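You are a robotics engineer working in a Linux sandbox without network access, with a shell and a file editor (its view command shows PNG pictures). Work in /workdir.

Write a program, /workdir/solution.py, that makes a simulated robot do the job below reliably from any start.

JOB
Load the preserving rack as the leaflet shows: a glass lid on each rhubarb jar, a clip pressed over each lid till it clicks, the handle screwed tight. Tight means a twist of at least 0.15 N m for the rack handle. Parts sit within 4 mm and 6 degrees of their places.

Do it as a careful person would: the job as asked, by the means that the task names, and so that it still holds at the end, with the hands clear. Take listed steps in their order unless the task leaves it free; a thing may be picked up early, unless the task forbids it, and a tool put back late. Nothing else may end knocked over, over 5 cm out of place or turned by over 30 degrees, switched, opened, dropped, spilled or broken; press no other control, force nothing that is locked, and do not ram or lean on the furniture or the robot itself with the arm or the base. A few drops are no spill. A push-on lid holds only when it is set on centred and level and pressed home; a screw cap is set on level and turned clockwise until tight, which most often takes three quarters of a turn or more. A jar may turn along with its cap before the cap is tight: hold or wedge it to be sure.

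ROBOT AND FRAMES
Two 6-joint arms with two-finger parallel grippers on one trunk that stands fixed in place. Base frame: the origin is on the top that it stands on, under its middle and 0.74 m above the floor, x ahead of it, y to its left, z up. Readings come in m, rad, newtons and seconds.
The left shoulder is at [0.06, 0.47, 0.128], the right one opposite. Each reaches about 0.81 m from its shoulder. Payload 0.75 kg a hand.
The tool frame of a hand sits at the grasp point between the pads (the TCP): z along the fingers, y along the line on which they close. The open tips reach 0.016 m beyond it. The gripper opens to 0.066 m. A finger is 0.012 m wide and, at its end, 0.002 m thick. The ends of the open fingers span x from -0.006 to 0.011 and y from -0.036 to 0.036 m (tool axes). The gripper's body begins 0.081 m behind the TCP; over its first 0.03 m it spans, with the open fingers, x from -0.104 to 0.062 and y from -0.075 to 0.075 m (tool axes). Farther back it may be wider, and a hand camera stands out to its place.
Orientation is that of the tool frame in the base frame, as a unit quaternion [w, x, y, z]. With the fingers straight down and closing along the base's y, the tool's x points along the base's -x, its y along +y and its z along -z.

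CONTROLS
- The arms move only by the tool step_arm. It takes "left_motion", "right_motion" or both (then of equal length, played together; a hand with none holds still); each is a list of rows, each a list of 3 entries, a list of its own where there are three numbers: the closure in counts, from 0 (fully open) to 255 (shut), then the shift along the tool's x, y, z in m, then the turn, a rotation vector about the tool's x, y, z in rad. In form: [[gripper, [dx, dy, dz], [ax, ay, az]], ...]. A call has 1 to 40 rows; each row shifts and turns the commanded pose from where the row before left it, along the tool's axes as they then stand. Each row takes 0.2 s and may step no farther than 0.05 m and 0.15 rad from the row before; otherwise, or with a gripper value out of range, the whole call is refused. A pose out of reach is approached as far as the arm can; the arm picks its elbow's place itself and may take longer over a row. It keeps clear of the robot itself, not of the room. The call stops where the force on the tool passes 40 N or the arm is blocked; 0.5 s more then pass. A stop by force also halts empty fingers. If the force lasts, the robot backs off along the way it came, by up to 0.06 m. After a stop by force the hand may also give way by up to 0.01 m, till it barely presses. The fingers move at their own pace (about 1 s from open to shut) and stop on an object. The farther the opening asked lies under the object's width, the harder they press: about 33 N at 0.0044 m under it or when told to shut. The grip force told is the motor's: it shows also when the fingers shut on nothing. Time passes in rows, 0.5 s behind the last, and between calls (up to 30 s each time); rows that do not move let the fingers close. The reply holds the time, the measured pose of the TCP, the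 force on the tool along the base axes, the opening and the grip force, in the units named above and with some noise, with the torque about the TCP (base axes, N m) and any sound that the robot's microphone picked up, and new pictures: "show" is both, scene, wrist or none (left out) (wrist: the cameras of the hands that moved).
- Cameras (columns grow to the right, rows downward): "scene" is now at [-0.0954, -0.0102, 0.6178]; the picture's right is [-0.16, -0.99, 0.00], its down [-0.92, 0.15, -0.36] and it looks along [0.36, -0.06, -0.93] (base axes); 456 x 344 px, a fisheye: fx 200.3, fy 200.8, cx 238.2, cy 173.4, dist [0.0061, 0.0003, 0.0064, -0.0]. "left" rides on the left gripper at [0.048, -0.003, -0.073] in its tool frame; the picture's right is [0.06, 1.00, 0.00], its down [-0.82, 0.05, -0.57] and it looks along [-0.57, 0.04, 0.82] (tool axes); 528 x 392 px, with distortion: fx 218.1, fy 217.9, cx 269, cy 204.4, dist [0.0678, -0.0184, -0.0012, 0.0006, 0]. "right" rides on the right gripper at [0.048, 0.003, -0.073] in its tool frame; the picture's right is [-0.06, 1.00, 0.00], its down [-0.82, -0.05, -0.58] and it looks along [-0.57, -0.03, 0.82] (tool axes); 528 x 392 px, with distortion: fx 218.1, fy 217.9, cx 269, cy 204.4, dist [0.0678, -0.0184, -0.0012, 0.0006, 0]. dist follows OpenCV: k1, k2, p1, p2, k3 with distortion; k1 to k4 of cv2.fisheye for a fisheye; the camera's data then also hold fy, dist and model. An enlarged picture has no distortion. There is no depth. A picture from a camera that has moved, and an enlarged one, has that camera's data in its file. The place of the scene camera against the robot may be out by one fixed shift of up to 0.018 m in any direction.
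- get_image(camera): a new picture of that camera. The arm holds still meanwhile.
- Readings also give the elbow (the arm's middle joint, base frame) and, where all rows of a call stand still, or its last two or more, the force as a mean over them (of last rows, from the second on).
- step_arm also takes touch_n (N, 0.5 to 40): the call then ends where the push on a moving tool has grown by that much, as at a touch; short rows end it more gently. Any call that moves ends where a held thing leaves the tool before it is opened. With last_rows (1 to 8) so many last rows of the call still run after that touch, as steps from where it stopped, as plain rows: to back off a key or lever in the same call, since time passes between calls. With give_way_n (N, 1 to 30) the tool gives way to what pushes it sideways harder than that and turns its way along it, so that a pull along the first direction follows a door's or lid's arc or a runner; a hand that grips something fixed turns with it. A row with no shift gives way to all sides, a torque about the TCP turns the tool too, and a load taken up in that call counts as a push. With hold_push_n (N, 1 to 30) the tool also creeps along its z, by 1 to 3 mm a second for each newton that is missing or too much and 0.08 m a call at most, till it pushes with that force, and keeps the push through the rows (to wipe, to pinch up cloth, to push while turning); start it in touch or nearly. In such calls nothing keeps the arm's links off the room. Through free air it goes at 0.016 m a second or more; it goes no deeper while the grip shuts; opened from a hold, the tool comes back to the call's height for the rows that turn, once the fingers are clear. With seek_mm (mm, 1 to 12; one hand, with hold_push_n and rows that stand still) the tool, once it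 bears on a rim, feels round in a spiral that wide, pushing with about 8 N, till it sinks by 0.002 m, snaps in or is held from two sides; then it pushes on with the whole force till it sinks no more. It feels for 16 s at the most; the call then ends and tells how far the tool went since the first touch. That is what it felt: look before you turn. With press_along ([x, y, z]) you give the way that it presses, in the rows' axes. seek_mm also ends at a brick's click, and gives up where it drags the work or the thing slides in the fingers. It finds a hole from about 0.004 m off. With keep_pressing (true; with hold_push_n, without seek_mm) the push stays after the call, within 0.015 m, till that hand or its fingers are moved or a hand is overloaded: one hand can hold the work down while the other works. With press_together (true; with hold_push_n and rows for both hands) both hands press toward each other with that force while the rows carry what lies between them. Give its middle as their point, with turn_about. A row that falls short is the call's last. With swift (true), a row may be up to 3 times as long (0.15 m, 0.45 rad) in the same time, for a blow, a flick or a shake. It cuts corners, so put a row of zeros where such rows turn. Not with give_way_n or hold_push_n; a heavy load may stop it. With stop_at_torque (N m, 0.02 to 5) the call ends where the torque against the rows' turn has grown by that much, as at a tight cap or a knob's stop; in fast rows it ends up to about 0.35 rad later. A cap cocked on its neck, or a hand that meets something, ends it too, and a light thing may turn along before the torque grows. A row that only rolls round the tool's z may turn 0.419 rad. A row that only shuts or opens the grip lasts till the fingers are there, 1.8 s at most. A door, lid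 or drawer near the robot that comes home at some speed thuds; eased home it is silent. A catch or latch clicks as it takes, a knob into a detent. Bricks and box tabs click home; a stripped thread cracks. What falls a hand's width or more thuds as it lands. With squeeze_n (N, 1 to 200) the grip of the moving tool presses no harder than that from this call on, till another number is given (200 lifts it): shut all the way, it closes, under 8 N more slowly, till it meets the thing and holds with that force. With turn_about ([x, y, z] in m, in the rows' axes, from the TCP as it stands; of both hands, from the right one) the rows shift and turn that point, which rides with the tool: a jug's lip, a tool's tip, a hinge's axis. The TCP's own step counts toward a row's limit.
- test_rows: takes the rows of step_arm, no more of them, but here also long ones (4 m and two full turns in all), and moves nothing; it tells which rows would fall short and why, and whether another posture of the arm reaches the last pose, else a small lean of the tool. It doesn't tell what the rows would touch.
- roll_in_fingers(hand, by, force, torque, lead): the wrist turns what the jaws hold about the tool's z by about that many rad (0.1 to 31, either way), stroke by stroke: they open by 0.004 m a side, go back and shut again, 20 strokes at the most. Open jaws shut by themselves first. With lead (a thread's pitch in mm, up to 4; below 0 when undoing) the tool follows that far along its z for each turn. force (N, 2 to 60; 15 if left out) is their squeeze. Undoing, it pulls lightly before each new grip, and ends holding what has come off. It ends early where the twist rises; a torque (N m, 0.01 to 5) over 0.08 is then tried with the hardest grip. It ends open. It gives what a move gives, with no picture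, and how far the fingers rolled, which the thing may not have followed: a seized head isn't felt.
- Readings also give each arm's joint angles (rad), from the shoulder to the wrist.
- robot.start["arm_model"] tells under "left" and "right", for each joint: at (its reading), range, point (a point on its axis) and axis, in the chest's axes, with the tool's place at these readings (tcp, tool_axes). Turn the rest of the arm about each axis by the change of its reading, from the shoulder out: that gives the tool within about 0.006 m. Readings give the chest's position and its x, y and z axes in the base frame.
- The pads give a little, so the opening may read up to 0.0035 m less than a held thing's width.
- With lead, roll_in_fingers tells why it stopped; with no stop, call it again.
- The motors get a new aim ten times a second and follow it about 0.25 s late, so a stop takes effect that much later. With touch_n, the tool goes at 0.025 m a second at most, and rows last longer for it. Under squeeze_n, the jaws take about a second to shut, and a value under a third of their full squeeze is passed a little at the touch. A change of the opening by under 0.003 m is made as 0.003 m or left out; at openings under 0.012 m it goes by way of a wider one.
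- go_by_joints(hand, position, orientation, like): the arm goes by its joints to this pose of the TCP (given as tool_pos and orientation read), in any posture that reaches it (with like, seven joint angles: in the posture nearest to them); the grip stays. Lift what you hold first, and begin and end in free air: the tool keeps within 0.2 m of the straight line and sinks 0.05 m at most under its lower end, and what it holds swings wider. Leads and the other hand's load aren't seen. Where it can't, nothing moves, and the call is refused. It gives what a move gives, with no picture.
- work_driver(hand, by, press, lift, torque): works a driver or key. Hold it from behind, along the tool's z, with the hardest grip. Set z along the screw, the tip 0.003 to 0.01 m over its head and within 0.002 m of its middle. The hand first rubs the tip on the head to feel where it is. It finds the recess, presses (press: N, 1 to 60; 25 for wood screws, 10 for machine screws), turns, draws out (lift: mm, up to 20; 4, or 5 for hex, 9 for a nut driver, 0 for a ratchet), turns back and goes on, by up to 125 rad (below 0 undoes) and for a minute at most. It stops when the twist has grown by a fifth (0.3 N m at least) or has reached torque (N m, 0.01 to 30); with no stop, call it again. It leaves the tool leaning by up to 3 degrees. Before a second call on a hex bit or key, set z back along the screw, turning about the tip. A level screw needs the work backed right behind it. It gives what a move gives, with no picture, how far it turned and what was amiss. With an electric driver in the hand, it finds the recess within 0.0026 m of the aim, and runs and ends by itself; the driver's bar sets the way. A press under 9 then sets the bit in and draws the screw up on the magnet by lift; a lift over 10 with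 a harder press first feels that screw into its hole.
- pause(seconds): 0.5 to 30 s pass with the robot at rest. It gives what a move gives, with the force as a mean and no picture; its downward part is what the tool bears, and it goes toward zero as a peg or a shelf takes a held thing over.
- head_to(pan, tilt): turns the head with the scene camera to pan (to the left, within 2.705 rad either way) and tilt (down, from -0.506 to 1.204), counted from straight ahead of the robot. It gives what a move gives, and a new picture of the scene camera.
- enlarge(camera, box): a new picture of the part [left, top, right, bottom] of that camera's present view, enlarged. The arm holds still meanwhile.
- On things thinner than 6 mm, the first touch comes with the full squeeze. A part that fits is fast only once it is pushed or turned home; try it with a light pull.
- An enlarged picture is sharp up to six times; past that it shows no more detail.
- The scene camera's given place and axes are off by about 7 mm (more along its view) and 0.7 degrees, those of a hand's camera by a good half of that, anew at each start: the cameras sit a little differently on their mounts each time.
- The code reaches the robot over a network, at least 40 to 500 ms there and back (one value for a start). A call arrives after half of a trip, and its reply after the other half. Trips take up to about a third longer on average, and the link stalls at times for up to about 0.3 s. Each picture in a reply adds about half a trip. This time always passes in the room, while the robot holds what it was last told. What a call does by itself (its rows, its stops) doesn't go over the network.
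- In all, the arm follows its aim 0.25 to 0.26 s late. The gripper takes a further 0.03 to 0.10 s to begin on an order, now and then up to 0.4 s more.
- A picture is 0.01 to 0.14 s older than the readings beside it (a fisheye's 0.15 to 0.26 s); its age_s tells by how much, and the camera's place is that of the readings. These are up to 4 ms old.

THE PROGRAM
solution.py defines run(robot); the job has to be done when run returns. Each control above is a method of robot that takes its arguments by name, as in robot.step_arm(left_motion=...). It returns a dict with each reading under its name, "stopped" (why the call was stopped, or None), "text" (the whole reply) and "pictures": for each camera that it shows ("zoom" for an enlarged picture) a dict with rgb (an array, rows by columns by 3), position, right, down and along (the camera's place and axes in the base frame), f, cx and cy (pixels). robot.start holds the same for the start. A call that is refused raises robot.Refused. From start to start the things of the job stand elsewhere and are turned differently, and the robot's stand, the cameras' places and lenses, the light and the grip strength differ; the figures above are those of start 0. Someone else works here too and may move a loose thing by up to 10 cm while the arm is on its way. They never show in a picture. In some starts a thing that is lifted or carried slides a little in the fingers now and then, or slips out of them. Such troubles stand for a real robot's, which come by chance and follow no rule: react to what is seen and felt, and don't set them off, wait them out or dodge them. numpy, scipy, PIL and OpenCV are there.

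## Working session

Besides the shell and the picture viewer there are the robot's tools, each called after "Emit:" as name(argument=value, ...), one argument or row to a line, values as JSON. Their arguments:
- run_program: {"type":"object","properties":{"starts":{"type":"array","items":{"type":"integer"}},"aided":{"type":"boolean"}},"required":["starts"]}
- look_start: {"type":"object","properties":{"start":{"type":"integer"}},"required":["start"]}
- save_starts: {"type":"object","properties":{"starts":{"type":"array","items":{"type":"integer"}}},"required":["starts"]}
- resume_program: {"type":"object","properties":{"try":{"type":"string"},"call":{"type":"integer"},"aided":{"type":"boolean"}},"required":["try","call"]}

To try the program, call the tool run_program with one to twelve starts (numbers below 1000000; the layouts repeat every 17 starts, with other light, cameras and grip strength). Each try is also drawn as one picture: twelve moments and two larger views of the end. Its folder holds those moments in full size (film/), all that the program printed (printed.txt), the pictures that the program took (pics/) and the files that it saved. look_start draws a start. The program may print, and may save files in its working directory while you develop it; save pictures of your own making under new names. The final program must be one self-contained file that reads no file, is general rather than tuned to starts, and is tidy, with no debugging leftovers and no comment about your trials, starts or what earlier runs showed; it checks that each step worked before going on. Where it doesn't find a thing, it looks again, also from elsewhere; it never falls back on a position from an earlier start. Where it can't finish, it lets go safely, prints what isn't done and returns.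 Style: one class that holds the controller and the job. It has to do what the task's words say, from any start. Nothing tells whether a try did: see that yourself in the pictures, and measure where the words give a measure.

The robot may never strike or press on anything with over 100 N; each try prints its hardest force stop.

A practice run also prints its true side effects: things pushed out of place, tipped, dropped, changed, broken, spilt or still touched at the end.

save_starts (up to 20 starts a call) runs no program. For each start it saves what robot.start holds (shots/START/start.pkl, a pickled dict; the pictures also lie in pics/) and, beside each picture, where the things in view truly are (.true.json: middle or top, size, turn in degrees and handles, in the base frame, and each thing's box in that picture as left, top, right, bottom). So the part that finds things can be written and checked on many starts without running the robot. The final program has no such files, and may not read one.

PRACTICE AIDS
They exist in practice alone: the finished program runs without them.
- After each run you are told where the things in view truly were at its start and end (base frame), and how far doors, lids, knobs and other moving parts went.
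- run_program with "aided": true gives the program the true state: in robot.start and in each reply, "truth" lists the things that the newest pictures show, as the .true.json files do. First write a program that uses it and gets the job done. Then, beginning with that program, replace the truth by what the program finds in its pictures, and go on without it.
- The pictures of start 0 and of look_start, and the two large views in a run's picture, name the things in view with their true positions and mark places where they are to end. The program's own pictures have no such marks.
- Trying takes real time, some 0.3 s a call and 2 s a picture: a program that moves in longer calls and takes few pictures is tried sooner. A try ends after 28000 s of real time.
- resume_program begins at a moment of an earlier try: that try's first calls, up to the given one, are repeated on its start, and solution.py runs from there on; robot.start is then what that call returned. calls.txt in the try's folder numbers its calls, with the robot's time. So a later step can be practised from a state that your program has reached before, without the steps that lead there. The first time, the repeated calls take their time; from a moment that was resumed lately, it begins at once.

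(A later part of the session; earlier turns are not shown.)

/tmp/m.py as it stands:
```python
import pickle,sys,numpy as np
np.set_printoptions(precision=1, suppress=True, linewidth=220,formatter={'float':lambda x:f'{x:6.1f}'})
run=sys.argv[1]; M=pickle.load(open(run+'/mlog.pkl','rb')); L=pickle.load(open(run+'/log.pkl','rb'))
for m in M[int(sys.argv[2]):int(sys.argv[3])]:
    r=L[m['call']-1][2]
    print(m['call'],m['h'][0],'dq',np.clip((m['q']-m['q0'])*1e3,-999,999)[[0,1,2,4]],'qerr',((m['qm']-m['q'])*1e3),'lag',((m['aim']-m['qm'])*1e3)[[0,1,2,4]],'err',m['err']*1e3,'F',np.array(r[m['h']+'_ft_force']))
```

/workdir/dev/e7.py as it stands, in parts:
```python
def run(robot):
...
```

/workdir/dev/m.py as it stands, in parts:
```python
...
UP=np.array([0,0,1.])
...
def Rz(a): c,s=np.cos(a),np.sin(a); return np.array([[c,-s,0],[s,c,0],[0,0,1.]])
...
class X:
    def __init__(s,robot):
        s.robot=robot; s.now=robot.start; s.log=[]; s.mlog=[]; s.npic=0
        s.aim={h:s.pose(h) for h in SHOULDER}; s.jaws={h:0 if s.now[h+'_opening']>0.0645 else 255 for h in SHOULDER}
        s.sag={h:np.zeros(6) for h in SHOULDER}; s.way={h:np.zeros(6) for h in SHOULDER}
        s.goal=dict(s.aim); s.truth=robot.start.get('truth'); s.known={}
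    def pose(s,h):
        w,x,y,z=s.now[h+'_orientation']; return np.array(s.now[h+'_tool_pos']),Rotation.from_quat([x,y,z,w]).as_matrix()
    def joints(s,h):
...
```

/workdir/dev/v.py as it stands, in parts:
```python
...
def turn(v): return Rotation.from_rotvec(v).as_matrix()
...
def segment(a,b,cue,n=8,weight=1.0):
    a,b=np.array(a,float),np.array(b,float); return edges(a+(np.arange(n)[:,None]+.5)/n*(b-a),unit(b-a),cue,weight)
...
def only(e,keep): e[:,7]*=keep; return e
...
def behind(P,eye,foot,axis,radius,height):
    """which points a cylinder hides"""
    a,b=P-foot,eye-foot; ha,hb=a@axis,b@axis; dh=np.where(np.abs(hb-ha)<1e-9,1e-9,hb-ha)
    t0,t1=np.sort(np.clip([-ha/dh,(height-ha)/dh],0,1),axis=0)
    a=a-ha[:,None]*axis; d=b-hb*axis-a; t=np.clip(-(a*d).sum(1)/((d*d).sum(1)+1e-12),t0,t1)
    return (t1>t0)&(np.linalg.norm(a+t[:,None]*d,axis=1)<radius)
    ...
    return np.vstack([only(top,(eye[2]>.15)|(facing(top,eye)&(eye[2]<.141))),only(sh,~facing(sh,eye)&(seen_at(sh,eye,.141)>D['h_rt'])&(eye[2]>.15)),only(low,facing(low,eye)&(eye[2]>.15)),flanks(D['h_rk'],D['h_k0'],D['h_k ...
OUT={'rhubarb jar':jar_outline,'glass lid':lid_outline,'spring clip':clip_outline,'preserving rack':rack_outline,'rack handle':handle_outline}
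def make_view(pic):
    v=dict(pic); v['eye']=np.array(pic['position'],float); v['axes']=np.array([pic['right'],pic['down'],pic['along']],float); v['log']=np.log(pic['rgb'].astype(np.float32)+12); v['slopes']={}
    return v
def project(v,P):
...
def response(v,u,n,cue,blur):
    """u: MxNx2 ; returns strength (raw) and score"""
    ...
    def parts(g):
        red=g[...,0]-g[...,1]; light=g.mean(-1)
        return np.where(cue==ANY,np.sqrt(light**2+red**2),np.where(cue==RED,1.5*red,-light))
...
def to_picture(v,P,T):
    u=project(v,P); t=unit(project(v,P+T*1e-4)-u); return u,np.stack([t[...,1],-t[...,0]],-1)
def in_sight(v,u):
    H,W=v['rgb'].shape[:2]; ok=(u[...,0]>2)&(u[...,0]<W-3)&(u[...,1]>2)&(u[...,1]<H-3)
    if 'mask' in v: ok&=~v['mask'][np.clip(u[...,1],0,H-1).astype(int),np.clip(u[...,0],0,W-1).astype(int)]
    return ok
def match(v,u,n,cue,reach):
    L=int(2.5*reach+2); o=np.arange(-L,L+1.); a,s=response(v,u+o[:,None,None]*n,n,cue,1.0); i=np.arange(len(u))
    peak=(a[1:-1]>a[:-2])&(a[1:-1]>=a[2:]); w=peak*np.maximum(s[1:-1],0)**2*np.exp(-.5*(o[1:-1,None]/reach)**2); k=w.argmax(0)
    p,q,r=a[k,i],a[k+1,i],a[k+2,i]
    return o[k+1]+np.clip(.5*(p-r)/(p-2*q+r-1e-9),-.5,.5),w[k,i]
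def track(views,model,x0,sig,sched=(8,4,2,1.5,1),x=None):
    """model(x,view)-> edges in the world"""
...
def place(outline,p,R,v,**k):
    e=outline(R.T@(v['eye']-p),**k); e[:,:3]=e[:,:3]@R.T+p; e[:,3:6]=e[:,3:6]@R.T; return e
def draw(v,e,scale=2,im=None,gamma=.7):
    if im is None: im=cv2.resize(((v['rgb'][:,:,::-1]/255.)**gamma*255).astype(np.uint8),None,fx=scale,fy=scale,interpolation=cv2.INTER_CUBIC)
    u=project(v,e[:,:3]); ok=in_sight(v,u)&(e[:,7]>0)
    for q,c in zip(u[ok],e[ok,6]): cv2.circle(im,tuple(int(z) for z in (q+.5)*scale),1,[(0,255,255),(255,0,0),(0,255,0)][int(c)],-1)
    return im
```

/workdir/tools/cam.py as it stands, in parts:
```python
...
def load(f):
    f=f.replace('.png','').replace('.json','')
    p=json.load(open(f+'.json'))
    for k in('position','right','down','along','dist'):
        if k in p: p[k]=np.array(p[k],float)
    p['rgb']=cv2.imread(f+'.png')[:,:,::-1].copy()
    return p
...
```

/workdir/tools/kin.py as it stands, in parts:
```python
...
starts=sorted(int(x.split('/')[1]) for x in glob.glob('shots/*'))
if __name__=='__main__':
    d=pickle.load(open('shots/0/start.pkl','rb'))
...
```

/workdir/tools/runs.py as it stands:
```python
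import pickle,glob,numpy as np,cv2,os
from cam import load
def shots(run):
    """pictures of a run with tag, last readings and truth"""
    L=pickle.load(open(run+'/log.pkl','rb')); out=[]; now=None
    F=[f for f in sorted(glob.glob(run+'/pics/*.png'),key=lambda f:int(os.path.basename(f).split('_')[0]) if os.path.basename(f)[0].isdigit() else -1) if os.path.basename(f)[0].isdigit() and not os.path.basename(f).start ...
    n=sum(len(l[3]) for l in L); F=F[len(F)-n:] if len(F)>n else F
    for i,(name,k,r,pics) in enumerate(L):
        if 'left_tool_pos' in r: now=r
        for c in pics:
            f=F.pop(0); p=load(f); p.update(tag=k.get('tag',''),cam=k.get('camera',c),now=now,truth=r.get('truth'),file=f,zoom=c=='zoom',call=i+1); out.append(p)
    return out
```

View /workdir/view/a.png

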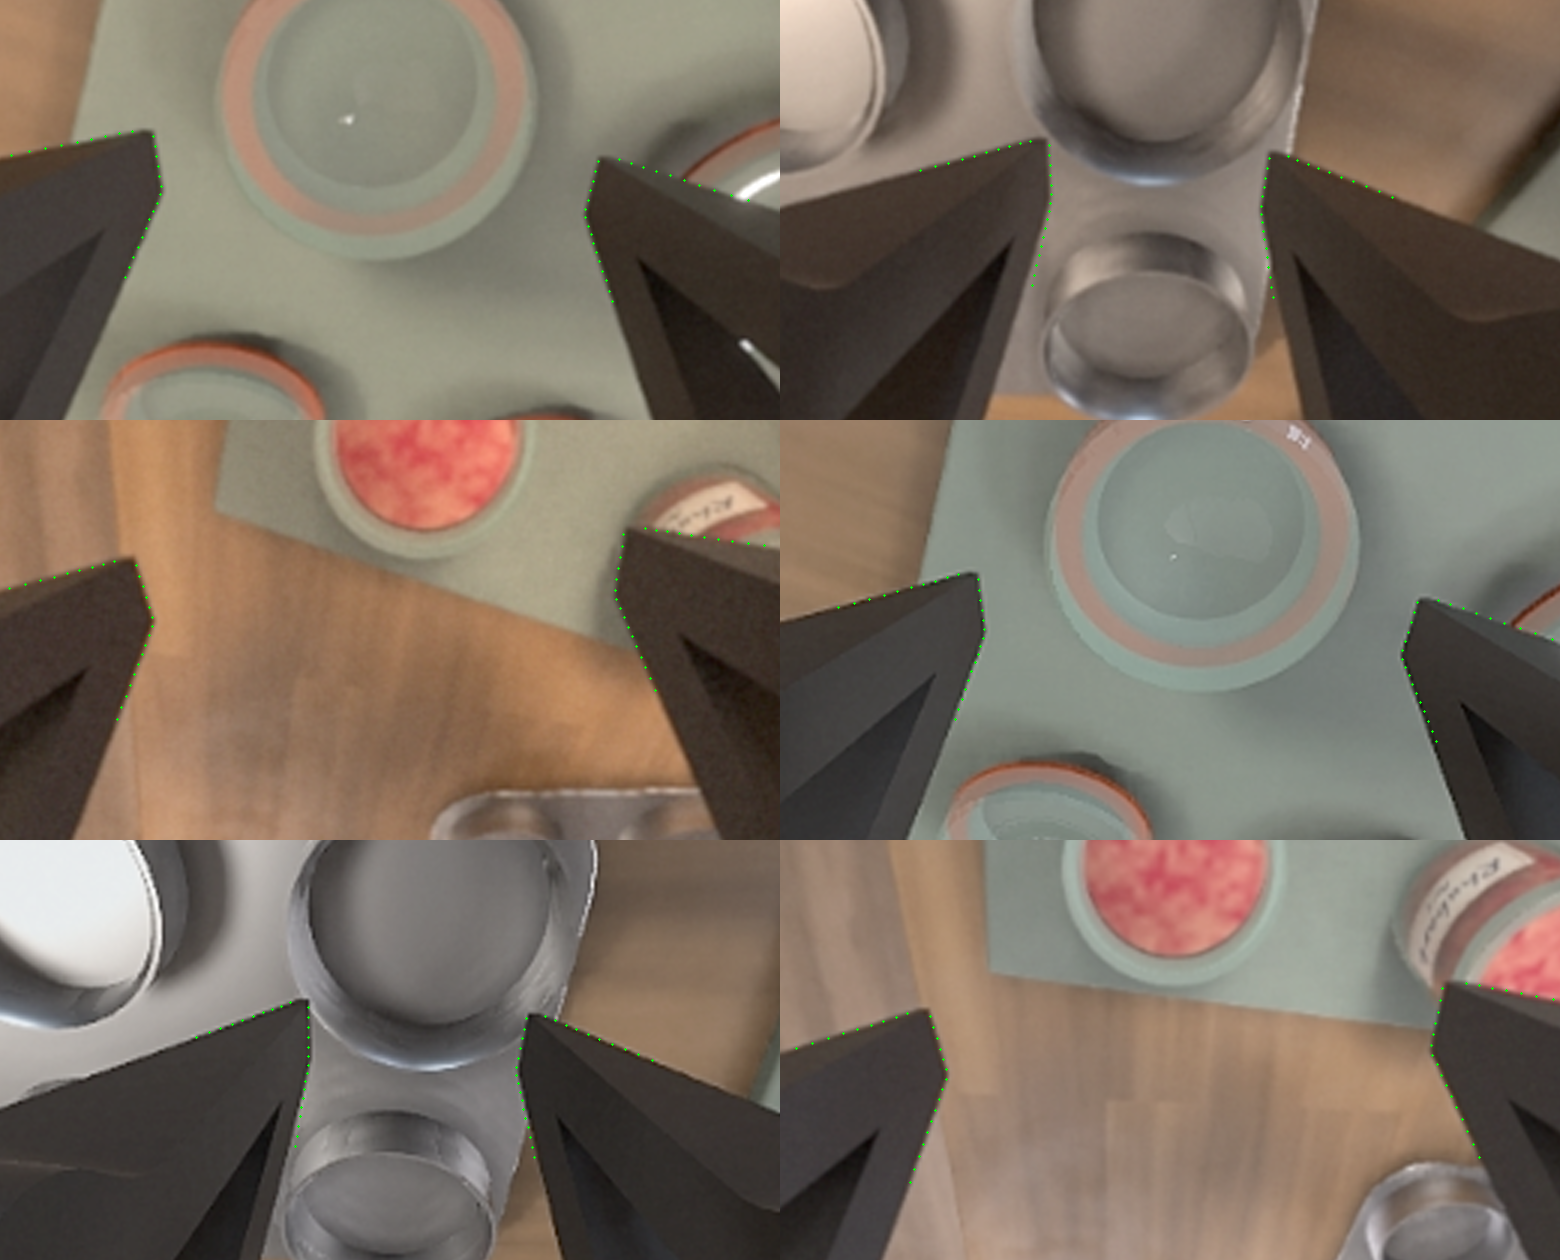

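```bash
cd /workdir; cat > /tmp/f2.py <<'E'
import sys; sys.path[:0]=['tools','dev']
from runs import *; from v import *; from arm import q2R
np.set_printoptions(precision=1,suppress=True,linewidth=200)
def finger(F,w):
    out=[]
    for s in(-1,1):
        A=np.array([F[0],s*(w/2+F[5]),.016]); B=np.array([F[1],s*(w/2+F[8]),.016+F[6]]); A1=A+[0,s*.002,0]
        A2=A1+np.array([F[2],s*F[3],-1])*.025; B2=B+np.array([F[4],s*F[7],-1])*.03
        for a,b,n in((A2,A1,10),(A+(B-A)*.1,B+(A-B)*.1,8),(B,B2,10)): out.append(segment(*((a,b) if s>0 else (b,a)),DARK,n))
    return np.vstack(out)
V=[]; G=[]
for s in(3,4,10,28,31,0):
  S=shots(f'runs/011_start{s}')
  for h,tags in(('left',('lid','half','jar')),('right',('jar high',))):
    for t in tags:
        v=make_view([q for q in S if q['tag']==t and q['cam']==h][0]); p,R=np.array(v['now'][h+'_tool_pos']),q2R(v['now'][h+'_orientation']); v['eye']=R.T@(v['eye']-p); v['axes']=v['axes']@R; v['k']=len(G); V.append(v)
    G.append((s,h,v['f'],v['cx'],v['cy']))
F0=np.array([.005,-.005,.22,.35,-.16,0,0,0,0]); n=len(G)
def model(x,v): e=finger(x[:9],v['now'][v['cam']+'_opening']); o=x[9+6*v['k']:][:6]; e[:,:3]=(e[:,:3]-o[:3]-v['eye'])@turn(o[3:])+v['eye']; return e
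x,q,sd=track(V,model,np.r_[F0,np.zeros(6*n)],np.r_[.003,.003,.2,.2,.2,1e-3,1e-6,.1,1e-3,([.004]*3+[.007]*3)*n],(12,6,3,1.5,1,.7))
print(x[:9]*1e3,q); O=x[9:].reshape(n,6)
for g,o in zip(G,O): print(g,o*1e3)
print(O.mean(0)*1e3)
E
python3 /tmp/f2.py
cat > /tmp/f3.py <<'E'
import sys; sys.path[:0]=['tools','dev']
from runs import *; from v import *; from arm import q2R
import pickle
np.set_printoptions(precision=1,suppress=True,linewidth=200,formatter={'float':lambda x:f'{x:5.1f}'})
def finger_mask(v,h):
    p,R=np.array(v['now'][h+'_tool_pos']),q2R(v['now'][h+'_orientation']); w=v['now'][h+'_opening']/2; m=np.zeros(v['rgb'].shape[:2],np.uint8)
    for s in(-1,1):
        P=np.array([[.011,w-.004,.02],[-.01,w-.004,.02],[-.02,w-.004,-.06],[.02,w+.0,-.065],[.03,w+.05,-.055],[.025,w+.03,-.02]])*[1,s,1]
        Q=np.vstack([np.linspace(a,b,6) for a,b in zip(P,np.roll(P,-1,0))]); cv2.fillPoly(m,[cv2.convexHull(project(v,Q@R.T+p).astype(np.int32))],1)
    return m>0
KIND={'rack':'preserving rack','cup':'preserving rack','lid':'glass lid','clip':'spring clip','jar':'rhubarb jar','handle':'rack handle'}
def world(T,v,x,D,kinds):
    """things seen by a camera whose true pose is turned by x[3:6] about the TCP and shifted by x[:3]; returned in read frame"""
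    c=v['tcp']; C=turn(x[3:6]); out=[]
    for t in T:
        if t['name'] not in kinds: continue
        p=np.array([*t['centre'][:2],t['foot_top_z'][0]]); R=Rz(np.radians(t['yaw']))
        if np.linalg.norm(p-c)>.22: continue
        e=place(OUT[t['name']],c+C.T@(p-x[:3]-c),C.T@R,v,D=D)
        if t['name']=='rhubarb jar':
            for o in T:
                if o['name']==t['name'] and o is not t: only(e,~behind(e[:,:3],v['eye'],c+C.T@(np.array([*o['centre'][:2],.009])-x[:3]-c),C.T@UP,.029,.076))
        out.append(e)
    return np.vstack(out)
def coarse(v,e,half=.016):
    g=np.arange(-half,half+1e-6,.002); O=np.array([[a,b,c] for a in g for b in g for c in(-.008,0,.008)]); e=e[e[:,7]>0]
    u,n=to_picture(v,e[:,:3]+O[:,None],e[:,3:6]); s=(response(v,u,n,e[:,6],2.)[1]*in_sight(v,u)*e[:,7]).sum(1); return O[s.argmax()]
def prep(run):
    S=shots(run); T=pickle.load(open(run+'/log.pkl','rb'))[0][2].get('truth') or pickle.load(open('shots/%s/start.pkl'%run.split('start')[1],'rb')).get('truth')
    import json; T=[t for t in json.load(open('shots/%s/pics/000_scene.true.json'%run.split('start')[1]))['things']]
    out=[]
    for p in S:
        k=KIND.get(p['tag'].split(' ')[0])
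        if not k: continue
        v=make_view(p); v['tcp']=np.array(v['now'][v['cam']+'_tool_pos']); v['mask']=finger_mask(v,v['cam']); v['kinds']=[k]+{'glass lid':['spring clip'],'spring clip':['glass lid'],'rack handle':['rhubarb jar']}.get(k,[]); v['T']=T; out.append(v)
    return out
if __name__=='__main__':
  res={}
  for s in map(int,sys.argv[1:]):
    ims=[]
    for v in prep(f'runs/011_start{s}'):
        if v['zoom']: x0=x
        else: x0=np.zeros(6); x0[:3]=-coarse(v,world(v['T'],v,x0,D,v['kinds']))
        m=lambda x,v:world(v['T'],v,x,D,v['kinds'])
        x,q,sd=track([v],m,x0 if v['zoom'] else x0*0,[.002]*3+[.01]*3 if v['zoom'] else [.01]*3+[.06]*3,(6,4,3,2,1.5,1),x0); res[v['file']]=x
        az=np.arctan2(*(v['tcp'][:2]-[.06,.47 if v['cam']=='left' else -.47])[::-1]); B=Rz(az).T
        if not v['zoom']: print(s,v['cam'][0],v['tag'].ljust(11),'dp',B@x[:3]*1e3,'deg',np.degrees(B@x[3:]),'q %.2f'%q,'sd',sd[:3]*1e3,np.degrees(sd[3:]))
        cv2.imwrite(v['file'].replace('/pics/','/f_'),draw(v,m(x,v),2))
  pickle.dump(res,open('/tmp/res_%s.pkl'%sys.argv[1],'wb'))
E
python3 /tmp/f3.py 3 28; ls runs/011_start3/f_*
```

```text
[   7.9   -1.8  216.1  396.6 -352.7    0.1   -0.    95.     0.1] 0.6308472861945601
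(3, 'left', 218.1, 269.0, 204.4) [-0.9  1.7 -3.4 -1.1 -0.  -0.7]
(3, 'right', 218.1, 269.0, 204.4) [-5.8  1.5  4.2  2.3 -2.3 -0.6]
(4, 'left', 218.1, 269.0, 204.4) [ 3.5 -0.2 -8.8 -3.3  0.9 -4.1]
(4, 'right', 218.1, 269.0, 204.4) [ 2.5  3.1 -5.3 -0.4 -2.1 -0.1]
(10, 'left', 218.1, 269.0, 204.4) [-1.3 -2.2  1.5  0.7  0.9 -1.7]
(10, 'right', 218.1, 269.0, 204.4) [-1.5  2.   1.3 -5.6 -2.8 13.6]
(28, 'left', 218.1, 269.0, 204.4) [ 2.5 -5.  -2.7 -1.3 -0.9 -8.1]
(28, 'right', 218.1, 269.0, 204.4) [-4.9 -3.5 10.9  1.4  4.  -1.3]
(31, 'left', 218.1, 269.0, 204.4) [ 0.9  1.5 -4.  -4.2  0.2  1.7]
(31, 'right', 218.1, 269.0, 204.4) [-0.8 -4.7  1.9  5.2  0.9 -1.9]
(0, 'left', 218.1, 269.0, 204.4) [-3.3  0.2  3.2 -4.  -1.8 -8.6]
(0, 'right', 218.1, 269.0, 204.4) [-1.7 -0.2  1.1 -2.   0.1  8.6]
[-0.9 -0.5 -0.  -1.  -0.2 -0.3]
3 l rack        dp [  8.7  -3.1   0.4] deg [  4.5  -0.1   0.6] q 0.37 sd [  0.9   0.9   0.4] [  0.3   0.3   0.1]
3 l cup         dp [  4.5   0.4   3.8] deg [  2.5  -0.8  -1.0] q 0.34 sd [  0.4   0.5   0.4] [  0.3   0.2   0.1]
3 l cup         dp [  1.6   0.1   2.7] deg [  2.6  -2.4  -0.1] q 0.33 sd [  0.6   0.5   0.4] [  0.3   0.4   0.2]
3 l rack lean   dp [  4.8  -8.0   6.1] deg [  2.2  -1.2  -1.2] q 0.24 sd [  0.4   0.5   0.4] [  0.3   0.3   0.2]
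3 l lid high    dp [  3.6  -1.1   5.7] deg [  4.1  -1.2   0.1] q 0.59 sd [  0.4   0.5   0.6] [  0.2   0.2   0.1]
3 l lid         dp [  3.1  -1.5   4.4] deg [  3.9  -1.5  -0.2] q 0.58 sd [  0.1   0.2   0.3] [  0.2   0.1   0.1]
3 l lid high    dp [  1.4  -5.2   6.7] deg [  3.3  -0.9   0.1] q 0.55 sd [  0.4   0.4   0.2] [  0.2   0.2   0.1]
3 l lid         dp [  1.1  -5.6   6.8] deg [  3.0  -0.7  -0.7] q 0.46 sd [  0.2   0.2   0.1] [  0.2   0.3   0.1]
3 l clip high   dp [  2.6  -0.8   0.1] deg [  3.5  -1.5   0.6] q 0.45 sd [  1.1   0.9   1.6] [  0.6   0.7   0.1]
3 l clip        dp [  2.5  -1.4   1.9] deg [  3.2  -1.5   0.4] q 0.47 sd [  0.2   0.2   0.5] [  0.2   0.2   0.1]
3 l clip high   dp [ -1.5  -2.7  -8.9] deg [ -1.0  -1.7  -3.2] q 0.50 sd [  1.6   1.5   1.0] [  0.9   0.9   1.3]
3 l clip        dp [ -2.2 -10.0  -3.9] deg [  4.5  -1.8   3.8] q 0.48 sd [  0.5   0.5   0.3] [  0.6   0.6   0.8]
3 l jar high    dp [ 12.2  -3.5   5.7] deg [  4.2   1.0   0.9] q 0.37 sd [  0.4   0.4   0.4] [  0.2   0.2   0.1]
3 l jar         dp [  5.2  -3.5   5.2] deg [  3.6  -0.2   0.9] q 0.26 sd [  0.3   0.2   0.3] [  0.2   0.2   0.1]
3 r jar high    dp [ 15.6  -3.4  -7.2] deg [ -2.8   5.7   3.6] q 0.45 sd [  1.6   1.0   0.8] [  0.6   0.8   0.5]
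3 r jar         dp [  6.6  -5.0  -8.9] deg [ -1.2   2.9   0.0] q 0.28 sd [  0.3   0.2   0.4] [  0.3   0.3   0.5]
3 r jar high    dp [ 10.7  -3.4  -4.1] deg [ -3.7   3.6   5.7] q 0.38 sd [  0.7   0.8   0.6] [  0.4   0.4   0.2]
3 r jar         dp [  5.2  -4.6  -8.3] deg [ -3.1   1.1   6.2] q 0.27 sd [  0.2   0.1   0.3] [  0.1   0.2   0.1]
3 r handle high dp [  5.3   1.0  -4.1] deg [ -5.1   2.4   0.1] q 0.34 sd [  3.1   2.5   1.3] [  1.6   1.2   3.3]
3 r handle      dp [  6.3   6.8  10.3] deg [  0.6   1.8   0.1] q 0.16 sd [  0.4   1.1   0.6] [  0.4   0.2   0.4]
28 l rack        dp [ -0.4  -7.8   2.9] deg [ -2.4   0.3   1.9] q 0.40 sd [  0.9   0.9   0.4] [  0.3   0.3   0.1]
28 l cup         dp [ -2.5  -5.7   5.7] deg [ -2.6   0.4   2.0] q 0.34 sd [  0.5   0.5   0.4] [  0.3   0.2   0.1]
28 l cup         dp [ -4.2  -5.6   4.5] deg [ -3.5  -1.2   2.1] q 0.38 sd [  0.5   0.5   0.4] [  0.3   0.3   0.1]
28 l rack lean   dp [ -3.2  -5.3   2.9] deg [ -2.3  -1.1   2.6] q 0.32 sd [  0.4   0.3   0.2] [  0.2   0.2   0.1]
28 l lid high    dp [ -2.7  -4.1   5.5] deg [ -3.1  -0.5   2.1] q 0.60 sd [  0.4   0.5   0.7] [  0.2   0.2   0.1]
28 l lid         dp [ -3.1  -4.2   5.1] deg [ -3.1  -0.6   2.3] q 0.60 sd [  0.1   0.2   0.4] [  0.2   0.1   0.1]
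28 l lid high    dp [ -4.0  -1.0   3.7] deg [ -3.4  -0.8   1.7] q 0.61 sd [  0.4   0.5   0.3] [  0.2   0.2   0.1]
28 l lid         dp [ -4.3  -1.3   3.8] deg [ -2.3  -0.4  -2.9] q 0.30 sd [  0.3   0.3   0.3] [  0.3   0.3   0.3]
28 l clip high   dp [ -2.4   0.0  -2.8] deg [ -4.4  -0.7   1.6] q 0.45 sd [  0.6   0.6   1.5] [  0.4   0.5   0.1]
28 l clip        dp [ -3.3  -0.2   2.1] deg [ -3.9  -0.0   1.9] q 0.45 sd [  0.3   0.2   0.6] [  0.2   0.2   0.1]
28 l clip high   dp [  4.6   1.7  -0.6] deg [ -2.4   0.6   2.0] q 0.93 sd [  4.8   4.3   2.5] [  2.5   2.6   2.9]
28 l clip        dp [  0.8   3.3   2.1] deg [ -1.7  -0.5   2.9] q 0.48 sd [  0.5   0.5   0.2] [  0.6   0.6   1.3]
28 l jar high    dp [  0.6  -7.4   8.2] deg [ -2.5   0.9   1.8] q 0.36 sd [  0.5   0.4   0.4] [  0.2   0.2   0.1]
28 l jar         dp [ -1.4  -6.4   7.1] deg [ -2.6   0.5   2.1] q 0.30 sd [  0.2   0.2   0.3] [  0.1   0.1   0.1]
28 r jar high    dp [ 10.6  -1.9  -9.5] deg [ -0.2   3.0  -0.1] q 0.39 sd [  0.8   0.7   0.7] [  0.4   0.4   0.2]
28 r jar         dp [  7.1  -1.7 -12.2] deg [ -1.4   2.4  -0.0] q 0.37 sd [  0.2   0.2   0.3] [  0.3   0.2   0.2]
28 r jar high    dp [ 10.4  -2.3  -7.6] deg [ -0.3   2.6   0.9] q 0.39 sd [  0.5   0.6   0.6] [  0.3   0.3   0.1]
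28 r jar         dp [  4.5  -2.6  -9.5] deg [  0.0   0.6   0.8] q 0.28 sd [  0.2   0.2   0.3] [  0.1   0.2   0.1]
28 r handle high dp [ 10.5  -1.5  -0.5] deg [ -1.0  -0.4  -0.2] q 0.33 sd [  3.0   2.1   1.3] [  1.4   1.2   3.3]
28 r handle      dp [ 15.5  -2.1   1.7] deg [  0.4   3.1   0.1] q 0.28 sd [  0.2   0.4   0.4] [  0.5   0.1   0.3]
runs/011_start3/f_022_left.png
runs/011_start3/f_027_left.png
runs/011_start3/f_037_left.png
runs/011_start3/f_040_left.png
runs/011_start3/f_046_left.png
runs/011_start3/f_052_left.png
runs/011_start3/f_053_zoom.png
runs/011_start3/f_060_left.png
runs/011_start3/f_066_left.png
runs/011_start3/f_067_zoom.png
runs/011_start3/f_074_left.png
runs/011_start3/f_080_left.png
runs/011_start3/f_081_zoom.png
runs/011_start3/f_088_left.png
runs/011_start3/f_092_left.png
runs/011_start3/f_093_zoom.png
runs/011_start3/f_101_left.png
runs/011_start3/f_107_left.png
runs/011_start3/f_108_zoom.png
runs/011_start3/f_115_right.png
runs/011_start3/f_121_right.png
runs/011_start3/f_128_right.png
runs/011_start3/f_133_right.png
runs/011_start3/f_139_right.png
runs/011_start3/f_145_right.png
```

```bash
cd /workdir; cat > /tmp/f4.py <<'E'
import sys; sys.path[:0]=['tools','dev','/tmp']
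from f3 import *
kind=sys.argv[1]; pre={'lid':'lc','jar':'j','rack':'r','handle':'h'}[kind]
keys=[k for k in D if k[0] in pre and k not in('j_zf','c_fx','c_kx','c_kz','r_rs','r_zs','h_zk')]
V=[]
for s in(3,4,10,28,31,0):
    for v in prep(f'runs/011_start{s}'):
        t=v['tag'].split(' ')[0]
        if {'cup':'rack','clip':'lid'}.get(t,t)!=kind: continue
        if v['zoom']: x0=V[-1]['x']
        else: x0=np.zeros(6); x0[:3]=-coarse(v,world(v['T'],v,x0,D,v['kinds']))
        v['x0']=x0*0; v['x']=x0; V.append(v)
        v['x']=track([v],lambda x,v:world(v['T'],v,x,D,v['kinds']),x0*0,[.01]*3+[.05]*3,(6,4,3,2),x0)[0]
sig=np.array([.01]*3+[.05]*3); D0=dict(D)
for it,s in enumerate((4,4,3,3,2,2,2,1.5,1.5,1,1,1)):
    Hs=np.eye(len(keys))/.003**2; gs=-np.array([D[k]-D0[k] for k in keys])/.003**2; parts=[]; Q=[]
    for v in V:
        x=v['x']; f=lambda x,D:world(v['T'],v,x,D,v['kinds']); e=f(x,D); u,n=to_picture(v,e[:,:3],e[:,3:6]); ok=in_sight(v,u)*e[:,7]; r=s*(v['f']/218)**.7
        J=[((project(v,f(x+np.eye(6)[j]*1e-5,D)[:,:3])-u)*n).sum(1)*1e5 for j in range(6)]+[((project(v,f(x,{**D,k:D[k]+1e-5})[:,:3])-u)*n).sum(1)*1e5 for k in keys]
        J=np.array(J).T; J[np.abs(J).max(1)>3e4]=0; d,w=match(v,u,n,e[:,6],r); Q.append((w*ok).sum()/ok.sum()); w=w*ok/r**2
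        H=J.T@(J*w[:,None]); g=J.T@(w*d); H[:6,:6]+=np.diag(1/sig**2); g[:6]-=x/sig**2; A=np.linalg.inv(H[:6,:6])
        Hs+=H[6:,6:]-H[6:,:6]@A@H[:6,6:]; gs+=g[6:]-H[6:,:6]@A@g[:6]; parts.append((A,g[:6],H[:6,6:]))
    ds=np.linalg.solve(Hs,gs)
    for k,d in zip(keys,ds): D[k]+=d
    for v,(A,g,B) in zip(V,parts): v['x']=v['x']+A@(g-B@ds)
print(kind,np.mean(Q).round(2),{k:round(float(D[k]),4) for k in keys})
for v in V: cv2.imwrite(v['file'].replace('/pics/','/f_'),draw(v,world(v['T'],v,v['x'],D,v['kinds']),2))
E
(timeout 550 python3 /tmp/f4.py lid & (timeout 270 python3 /tmp/f4.py jar; timeout 270 python3 /tmp/f4.py rack); wait)
```

```text
jar 0.43 {'j_ri': 0.0241, 'j_rc': 0.0242, 'j_zc': 0.0633, 'j_zb': 0.0043, 'j_rb': 0.0276, 'j_ro': 0.0282}
rack 0.42 {'r_ro': 0.0314, 'r_ri': 0.0313, 'r_zp': 0.0065, 'r_zi': 0.0004, 'r_h': 0.0834, 'r_rb': 0.0094, 'r_zb': 0.0149}
lid 0.61 {'l_ro': 0.028, 'l_ri': 0.0226, 'l_z': 0.0085, 'l_t': 0.0024, 'l_rp': 0.0209, 'l_rt': 0.0275, 'c_bx': 0.0097, 'c_by': 0.0067, 'c_z': 0.0272, 'c_lx': 0.0295, 'c_ly': 0.0092}
```

```bash
cd /workdir && ls . dev tools runs && cat dev/m.py
```

```text
.:
dev
pics
runs
shots
solution.py
start0
tools
view

dev:
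base.py
e1.py
e2.py
e3.py
e4.py
e5.py
e6.py
e7.py
m.py
v.py

runs:
004_start28
005_start28
006_start28
007_start31
008_start31
009_start31
010_start28
010_start4
011_start0
011_start10
011_start28
011_start3
011_start31
011_start4
012_start28
012_start3
013_start3

tools:
arm.py
cam.py
fit.py
kin.py
mont.py
plot.py
runs.py
import numpy as np, cv2, pickle
from scipy.spatial.transform import Rotation
np.set_printoptions(precision=4, suppress=True, linewidth=200)
SHOULDER = {'left': np.array([0.06, 0.47, 0.128]), 'right': np.array([0.06, -0.47, 0.128])}
UPPER_ARM = np.array([0.05955, 0.0, 0.3]); FOREARM = 0.3; HAND = 0.1997
PLAY = np.array([2.0, 15.0, 7.0, 2.0, 3.0, 2.0]) * 1e-3
UP=np.array([0,0,1.])
def turn(v): return Rotation.from_rotvec(v).as_matrix()
def turn_of(R): return Rotation.from_matrix(R).as_rotvec()
def Rz(a): c,s=np.cos(a),np.sin(a); return np.array([[c,-s,0],[s,c,0],[0,0,1.]])
def Ry(a): c,s=np.cos(a),np.sin(a); return np.array([[c,0,s],[0,1,0],[-s,0,c]])
def grip_axes(heading,lean=0.0): return Rz(heading)@Ry(np.pi-lean)
def fk(hand,q):
    R=Rz(q[0])@Ry(q[1]); p=SHOULDER[hand]+R@UPPER_ARM; R=R@Ry(q[2]); p=p+R[:,2]*FOREARM; R=R@Rz(q[3])@Ry(q[4])@Rz(q[5])
    return p+R[:,2]*HAND,R
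def ik(hand,p,R,near):
    w=p-R[:,2]*HAND-SHOULDER[hand]; L=np.linalg.norm(UPPER_ARM); kink=np.arctan2(UPPER_ARM[0],UPPER_ARM[2])
    bend=np.arccos(np.clip((w@w-L*L-FOREARM**2)/(2*L*FOREARM),-1,0.99))
    rise=np.arctan2(np.hypot(w[0],w[1]),w[2])-np.arctan2(FOREARM*np.sin(bend),L+FOREARM*np.cos(bend))
    az=np.arctan2(w[1],w[0]); M=(Rz(az)@Ry(rise+bend)).T@R
    a=np.array([az,rise-kink,bend+kink,np.arctan2(M[1,2],M[0,2]),np.arccos(np.clip(M[2,2],-1,1)),np.arctan2(M[2,1],-M[2,0])])
    b=a*[1,1,1,1,-1,1]+[0,0,0,np.pi,0,np.pi]
    return min((near+(q-near+np.pi)%(2*np.pi)-np.pi for q in(a,b)),key=lambda q:np.abs(q-near).sum())
class X:
    def __init__(s,robot):
        s.robot=robot; s.now=robot.start; s.log=[]; s.mlog=[]; s.npic=0
        s.aim={h:s.pose(h) for h in SHOULDER}; s.jaws={h:0 if s.now[h+'_opening']>0.0645 else 255 for h in SHOULDER}
        s.sag={h:np.zeros(6) for h in SHOULDER}; s.way={h:np.zeros(6) for h in SHOULDER}
        s.goal=dict(s.aim); s.truth=robot.start.get('truth'); s.known={}
    def pose(s,h):
        w,x,y,z=s.now[h+'_orientation']; return np.array(s.now[h+'_tool_pos']),Rotation.from_quat([x,y,z,w]).as_matrix()
    def joints(s,h):
        q=np.array(s.now[h+'_joint angles'])[[0,1,3,4,5,6]]; return q*([-1,1,1,-1,1,-1] if h=='left' else 1)
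    def call(s,name,**k):
        r=getattr(s.robot,name)(**k)
        if 'left_tool_pos' in r: s.now=r
        if r.get('truth'): s.truth=r['truth']
        s.log.append((name,k,{a:b for a,b in r.items() if a!='pictures'},{c:{a:b for a,b in p.items() if a!='rgb'} for c,p in r.get('pictures',{}).items()}))
        return r
    def save(s): pickle.dump(s.log,open('log.pkl','wb')); pickle.dump(s.mlog,open('mlog.pkl','wb'))
    def things(s,n): return [t for t in s.truth if t['name']==n]
    def rows_to(s,h,p,R):
        p0,R0=s.aim[h]; d=p-p0; w=turn_of(R0.T@R); n=max(1,int(np.ceil(max(np.linalg.norm(d)/0.049,np.linalg.norm(w)/0.148))))
        s.aim[h]=(p,R)
        return [[s.jaws[h],((R0@turn(w*i/n)).T@d/n).tolist(),(w/n).tolist()] for i in range(n)]
    def follow(s,h,poses,pace=0.035,learn=True,rest=1,**k):
        p0,R0=s.pose(h); q=q0=s.joints(h); way=s.way[h]; rows=[]
        for p1,R1 in poses:
            p1=np.array(p1,float); w=turn_of(R0.T@R1); n=max(1,int(np.ceil(max(np.linalg.norm(p1-p0)/pace,np.linalg.norm(w)/min(0.12,4*pace+0.02)))))
            for i in range(1,n+1):
                qn=ik(h,p0+(p1-p0)*i/n,R0@turn(w*i/n),q); way=np.clip(way+(qn-q)/0.002,-1,1); q=qn
                rows+=s.rows_to(h,*fk(h,q+s.sag[h]+way*PLAY))
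            rows+=[[s.jaws[h],[0,0,0],[0,0,0]]]*rest
            p0,R0=p1,R1
        for i in range(0,len(rows),40):
            r=s.call('step_arm',**{h+'_motion':rows[i:i+40]},**k)
            if r['stopped']: break
        s.way[h]=way; s.goal[h]=(p0,R0); qm=s.joints(h)
        s.mlog.append(dict(call=len(s.log),h=h,q0=q0,q=q,qm=qm,aim=q+s.sag[h]+way*PLAY,way=way,stopped=r['stopped'],err=s.pose(h)[0]-p0,rerr=turn_of(s.pose(h)[1]@R0.T)))
        if r['stopped']:
            print('STOPPED',len(s.log),r['stopped']); s.sag[h]=np.zeros(6); s.way[h]=np.zeros(6); s.aim[h]=s.pose(h)
        elif learn: s.sag[h]=s.sag[h]+np.clip(q-qm,-0.03,0.03)
        return r
    def settle(s,h,p,R,tol=0.001,tries=4,**k):
        for i in range(tries):
            r=s.follow(h,[(p,R)],**k)
            if r['stopped'] or np.linalg.norm(s.pose(h)[0]-p)<tol: break
        return r
    def grip(s,h,v,rest=1,**k):
        s.jaws[h]=v; return s.call('step_arm',**{h+'_motion':[[v,[0,0,0],[0,0,0]]]*rest},**k)
    def pic(s,cam,tag=''):
        p=s.call('get_image',camera=cam)['pictures'][cam]; s.log[-1][1]['tag']=tag; return p
    def proj(s,pic,P):
        d=np.array(P,float)-pic['position']
        v=np.array([d@pic['right'],d@pic['down'],d@pic['along']])
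        if pic.get('model')=='fisheye':
            r=np.hypot(v[0],v[1]); th=np.arctan2(r,v[2]); k=pic['dist']
            td=th*(1+k[0]*th**2+k[1]*th**4+k[2]*th**6+k[3]*th**8); xy=v[:2]/r*td
        else:
            xy=v[:2]/v[2]
            if 'dist' in pic:
                k=pic['dist']; r2=xy@xy; xy=xy*(1+k[0]*r2+k[1]*r2*r2)
        return np.array([pic['cx']+pic['f']*xy[0],pic['cy']+pic.get('fy',pic['f'])*xy[1]])
    def zoom(s,cam,pic,P,half,tag=''):
        u=s.proj(pic,P); H,W=pic['rgb'].shape[:2]
        u=np.clip(u,half,[W-half,H-half])
        p=s.call('enlarge',camera=cam,box=[int(u[0]-half),int(u[1]-half),int(u[0]+half),int(u[1]+half)])['pictures']['zoom']; s.log[-1][1]['tag']=tag; return p
    def leaf_pose(s,c,yaw,depth=0.015,lift=0):
        u=Rz(yaw)[:,0]; v=Rz(yaw)[:,1]; lean=np.radians(28); z=-v*np.sin(lean)-UP*np.cos(lean); R=np.column_stack([-u,np.cross(z,-u),z])
        return np.r_[c[0],c[1],0.265+lift]+v*0.043+z*depth,R
    def park(s,L,pics=False):
        c=np.array(L['centre'][:2]); yaw=np.radians(L['yaw']); h='left'
        p,R=s.pose(h); s.follow(h,[(np.r_[p[:2],0.34],R)])
        s.settle(h,*s.leaf_pose(c,yaw,-0.05),tol=0.003)
        if pics: s.pic(h,'leaflet')
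        s.settle(h,*s.leaf_pose(c,yaw),tol=0.003,pace=0.015)
        r=s.grip(h,255); print('leaflet grip',r['left_opening'])
        s.settle(h,*s.leaf_pose(c,yaw,lift=0.035),tol=0.005,pace=0.01)
        d=np.radians
        s.follow(h,[s.leaf_pose(a,b,lift=0.035) for a,b in[((0.19,0.29),yaw),((0.16,0.25),d(15)),((0.0,0.205),d(5)),((-0.14,0.18),d(12))]],pace=0.02,rest=0)
        s.settle(h,*s.leaf_pose((-0.14,0.18),d(12),lift=0.0),tol=0.003,pace=0.01)
        s.grip(h,0)
        s.follow(h,[s.leaf_pose((-0.14,0.18),d(12),-0.06)])
        if pics: s.pic(h,'parked')
        s.follow(h,[((0.1,0.24,0.36),grip_axes(d(-80),d(0))),((0.3,0.2,0.3),grip_axes(d(-50)))],rest=0)
def lean_for(h,p,heading,dmax=0.575,lift=0.03):
    for t in np.radians(np.arange(0,91,2.5)):
        w=p+UP*lift-grip_axes(heading,t)[:,2]*HAND-SHOULDER[h]
        if np.linalg.norm(w)<dmax: return t
    return t
def bearing(h,p): return np.arctan2(p[1]-SHOULDER[h][1],p[0]-SHOULDER[h][0])
```

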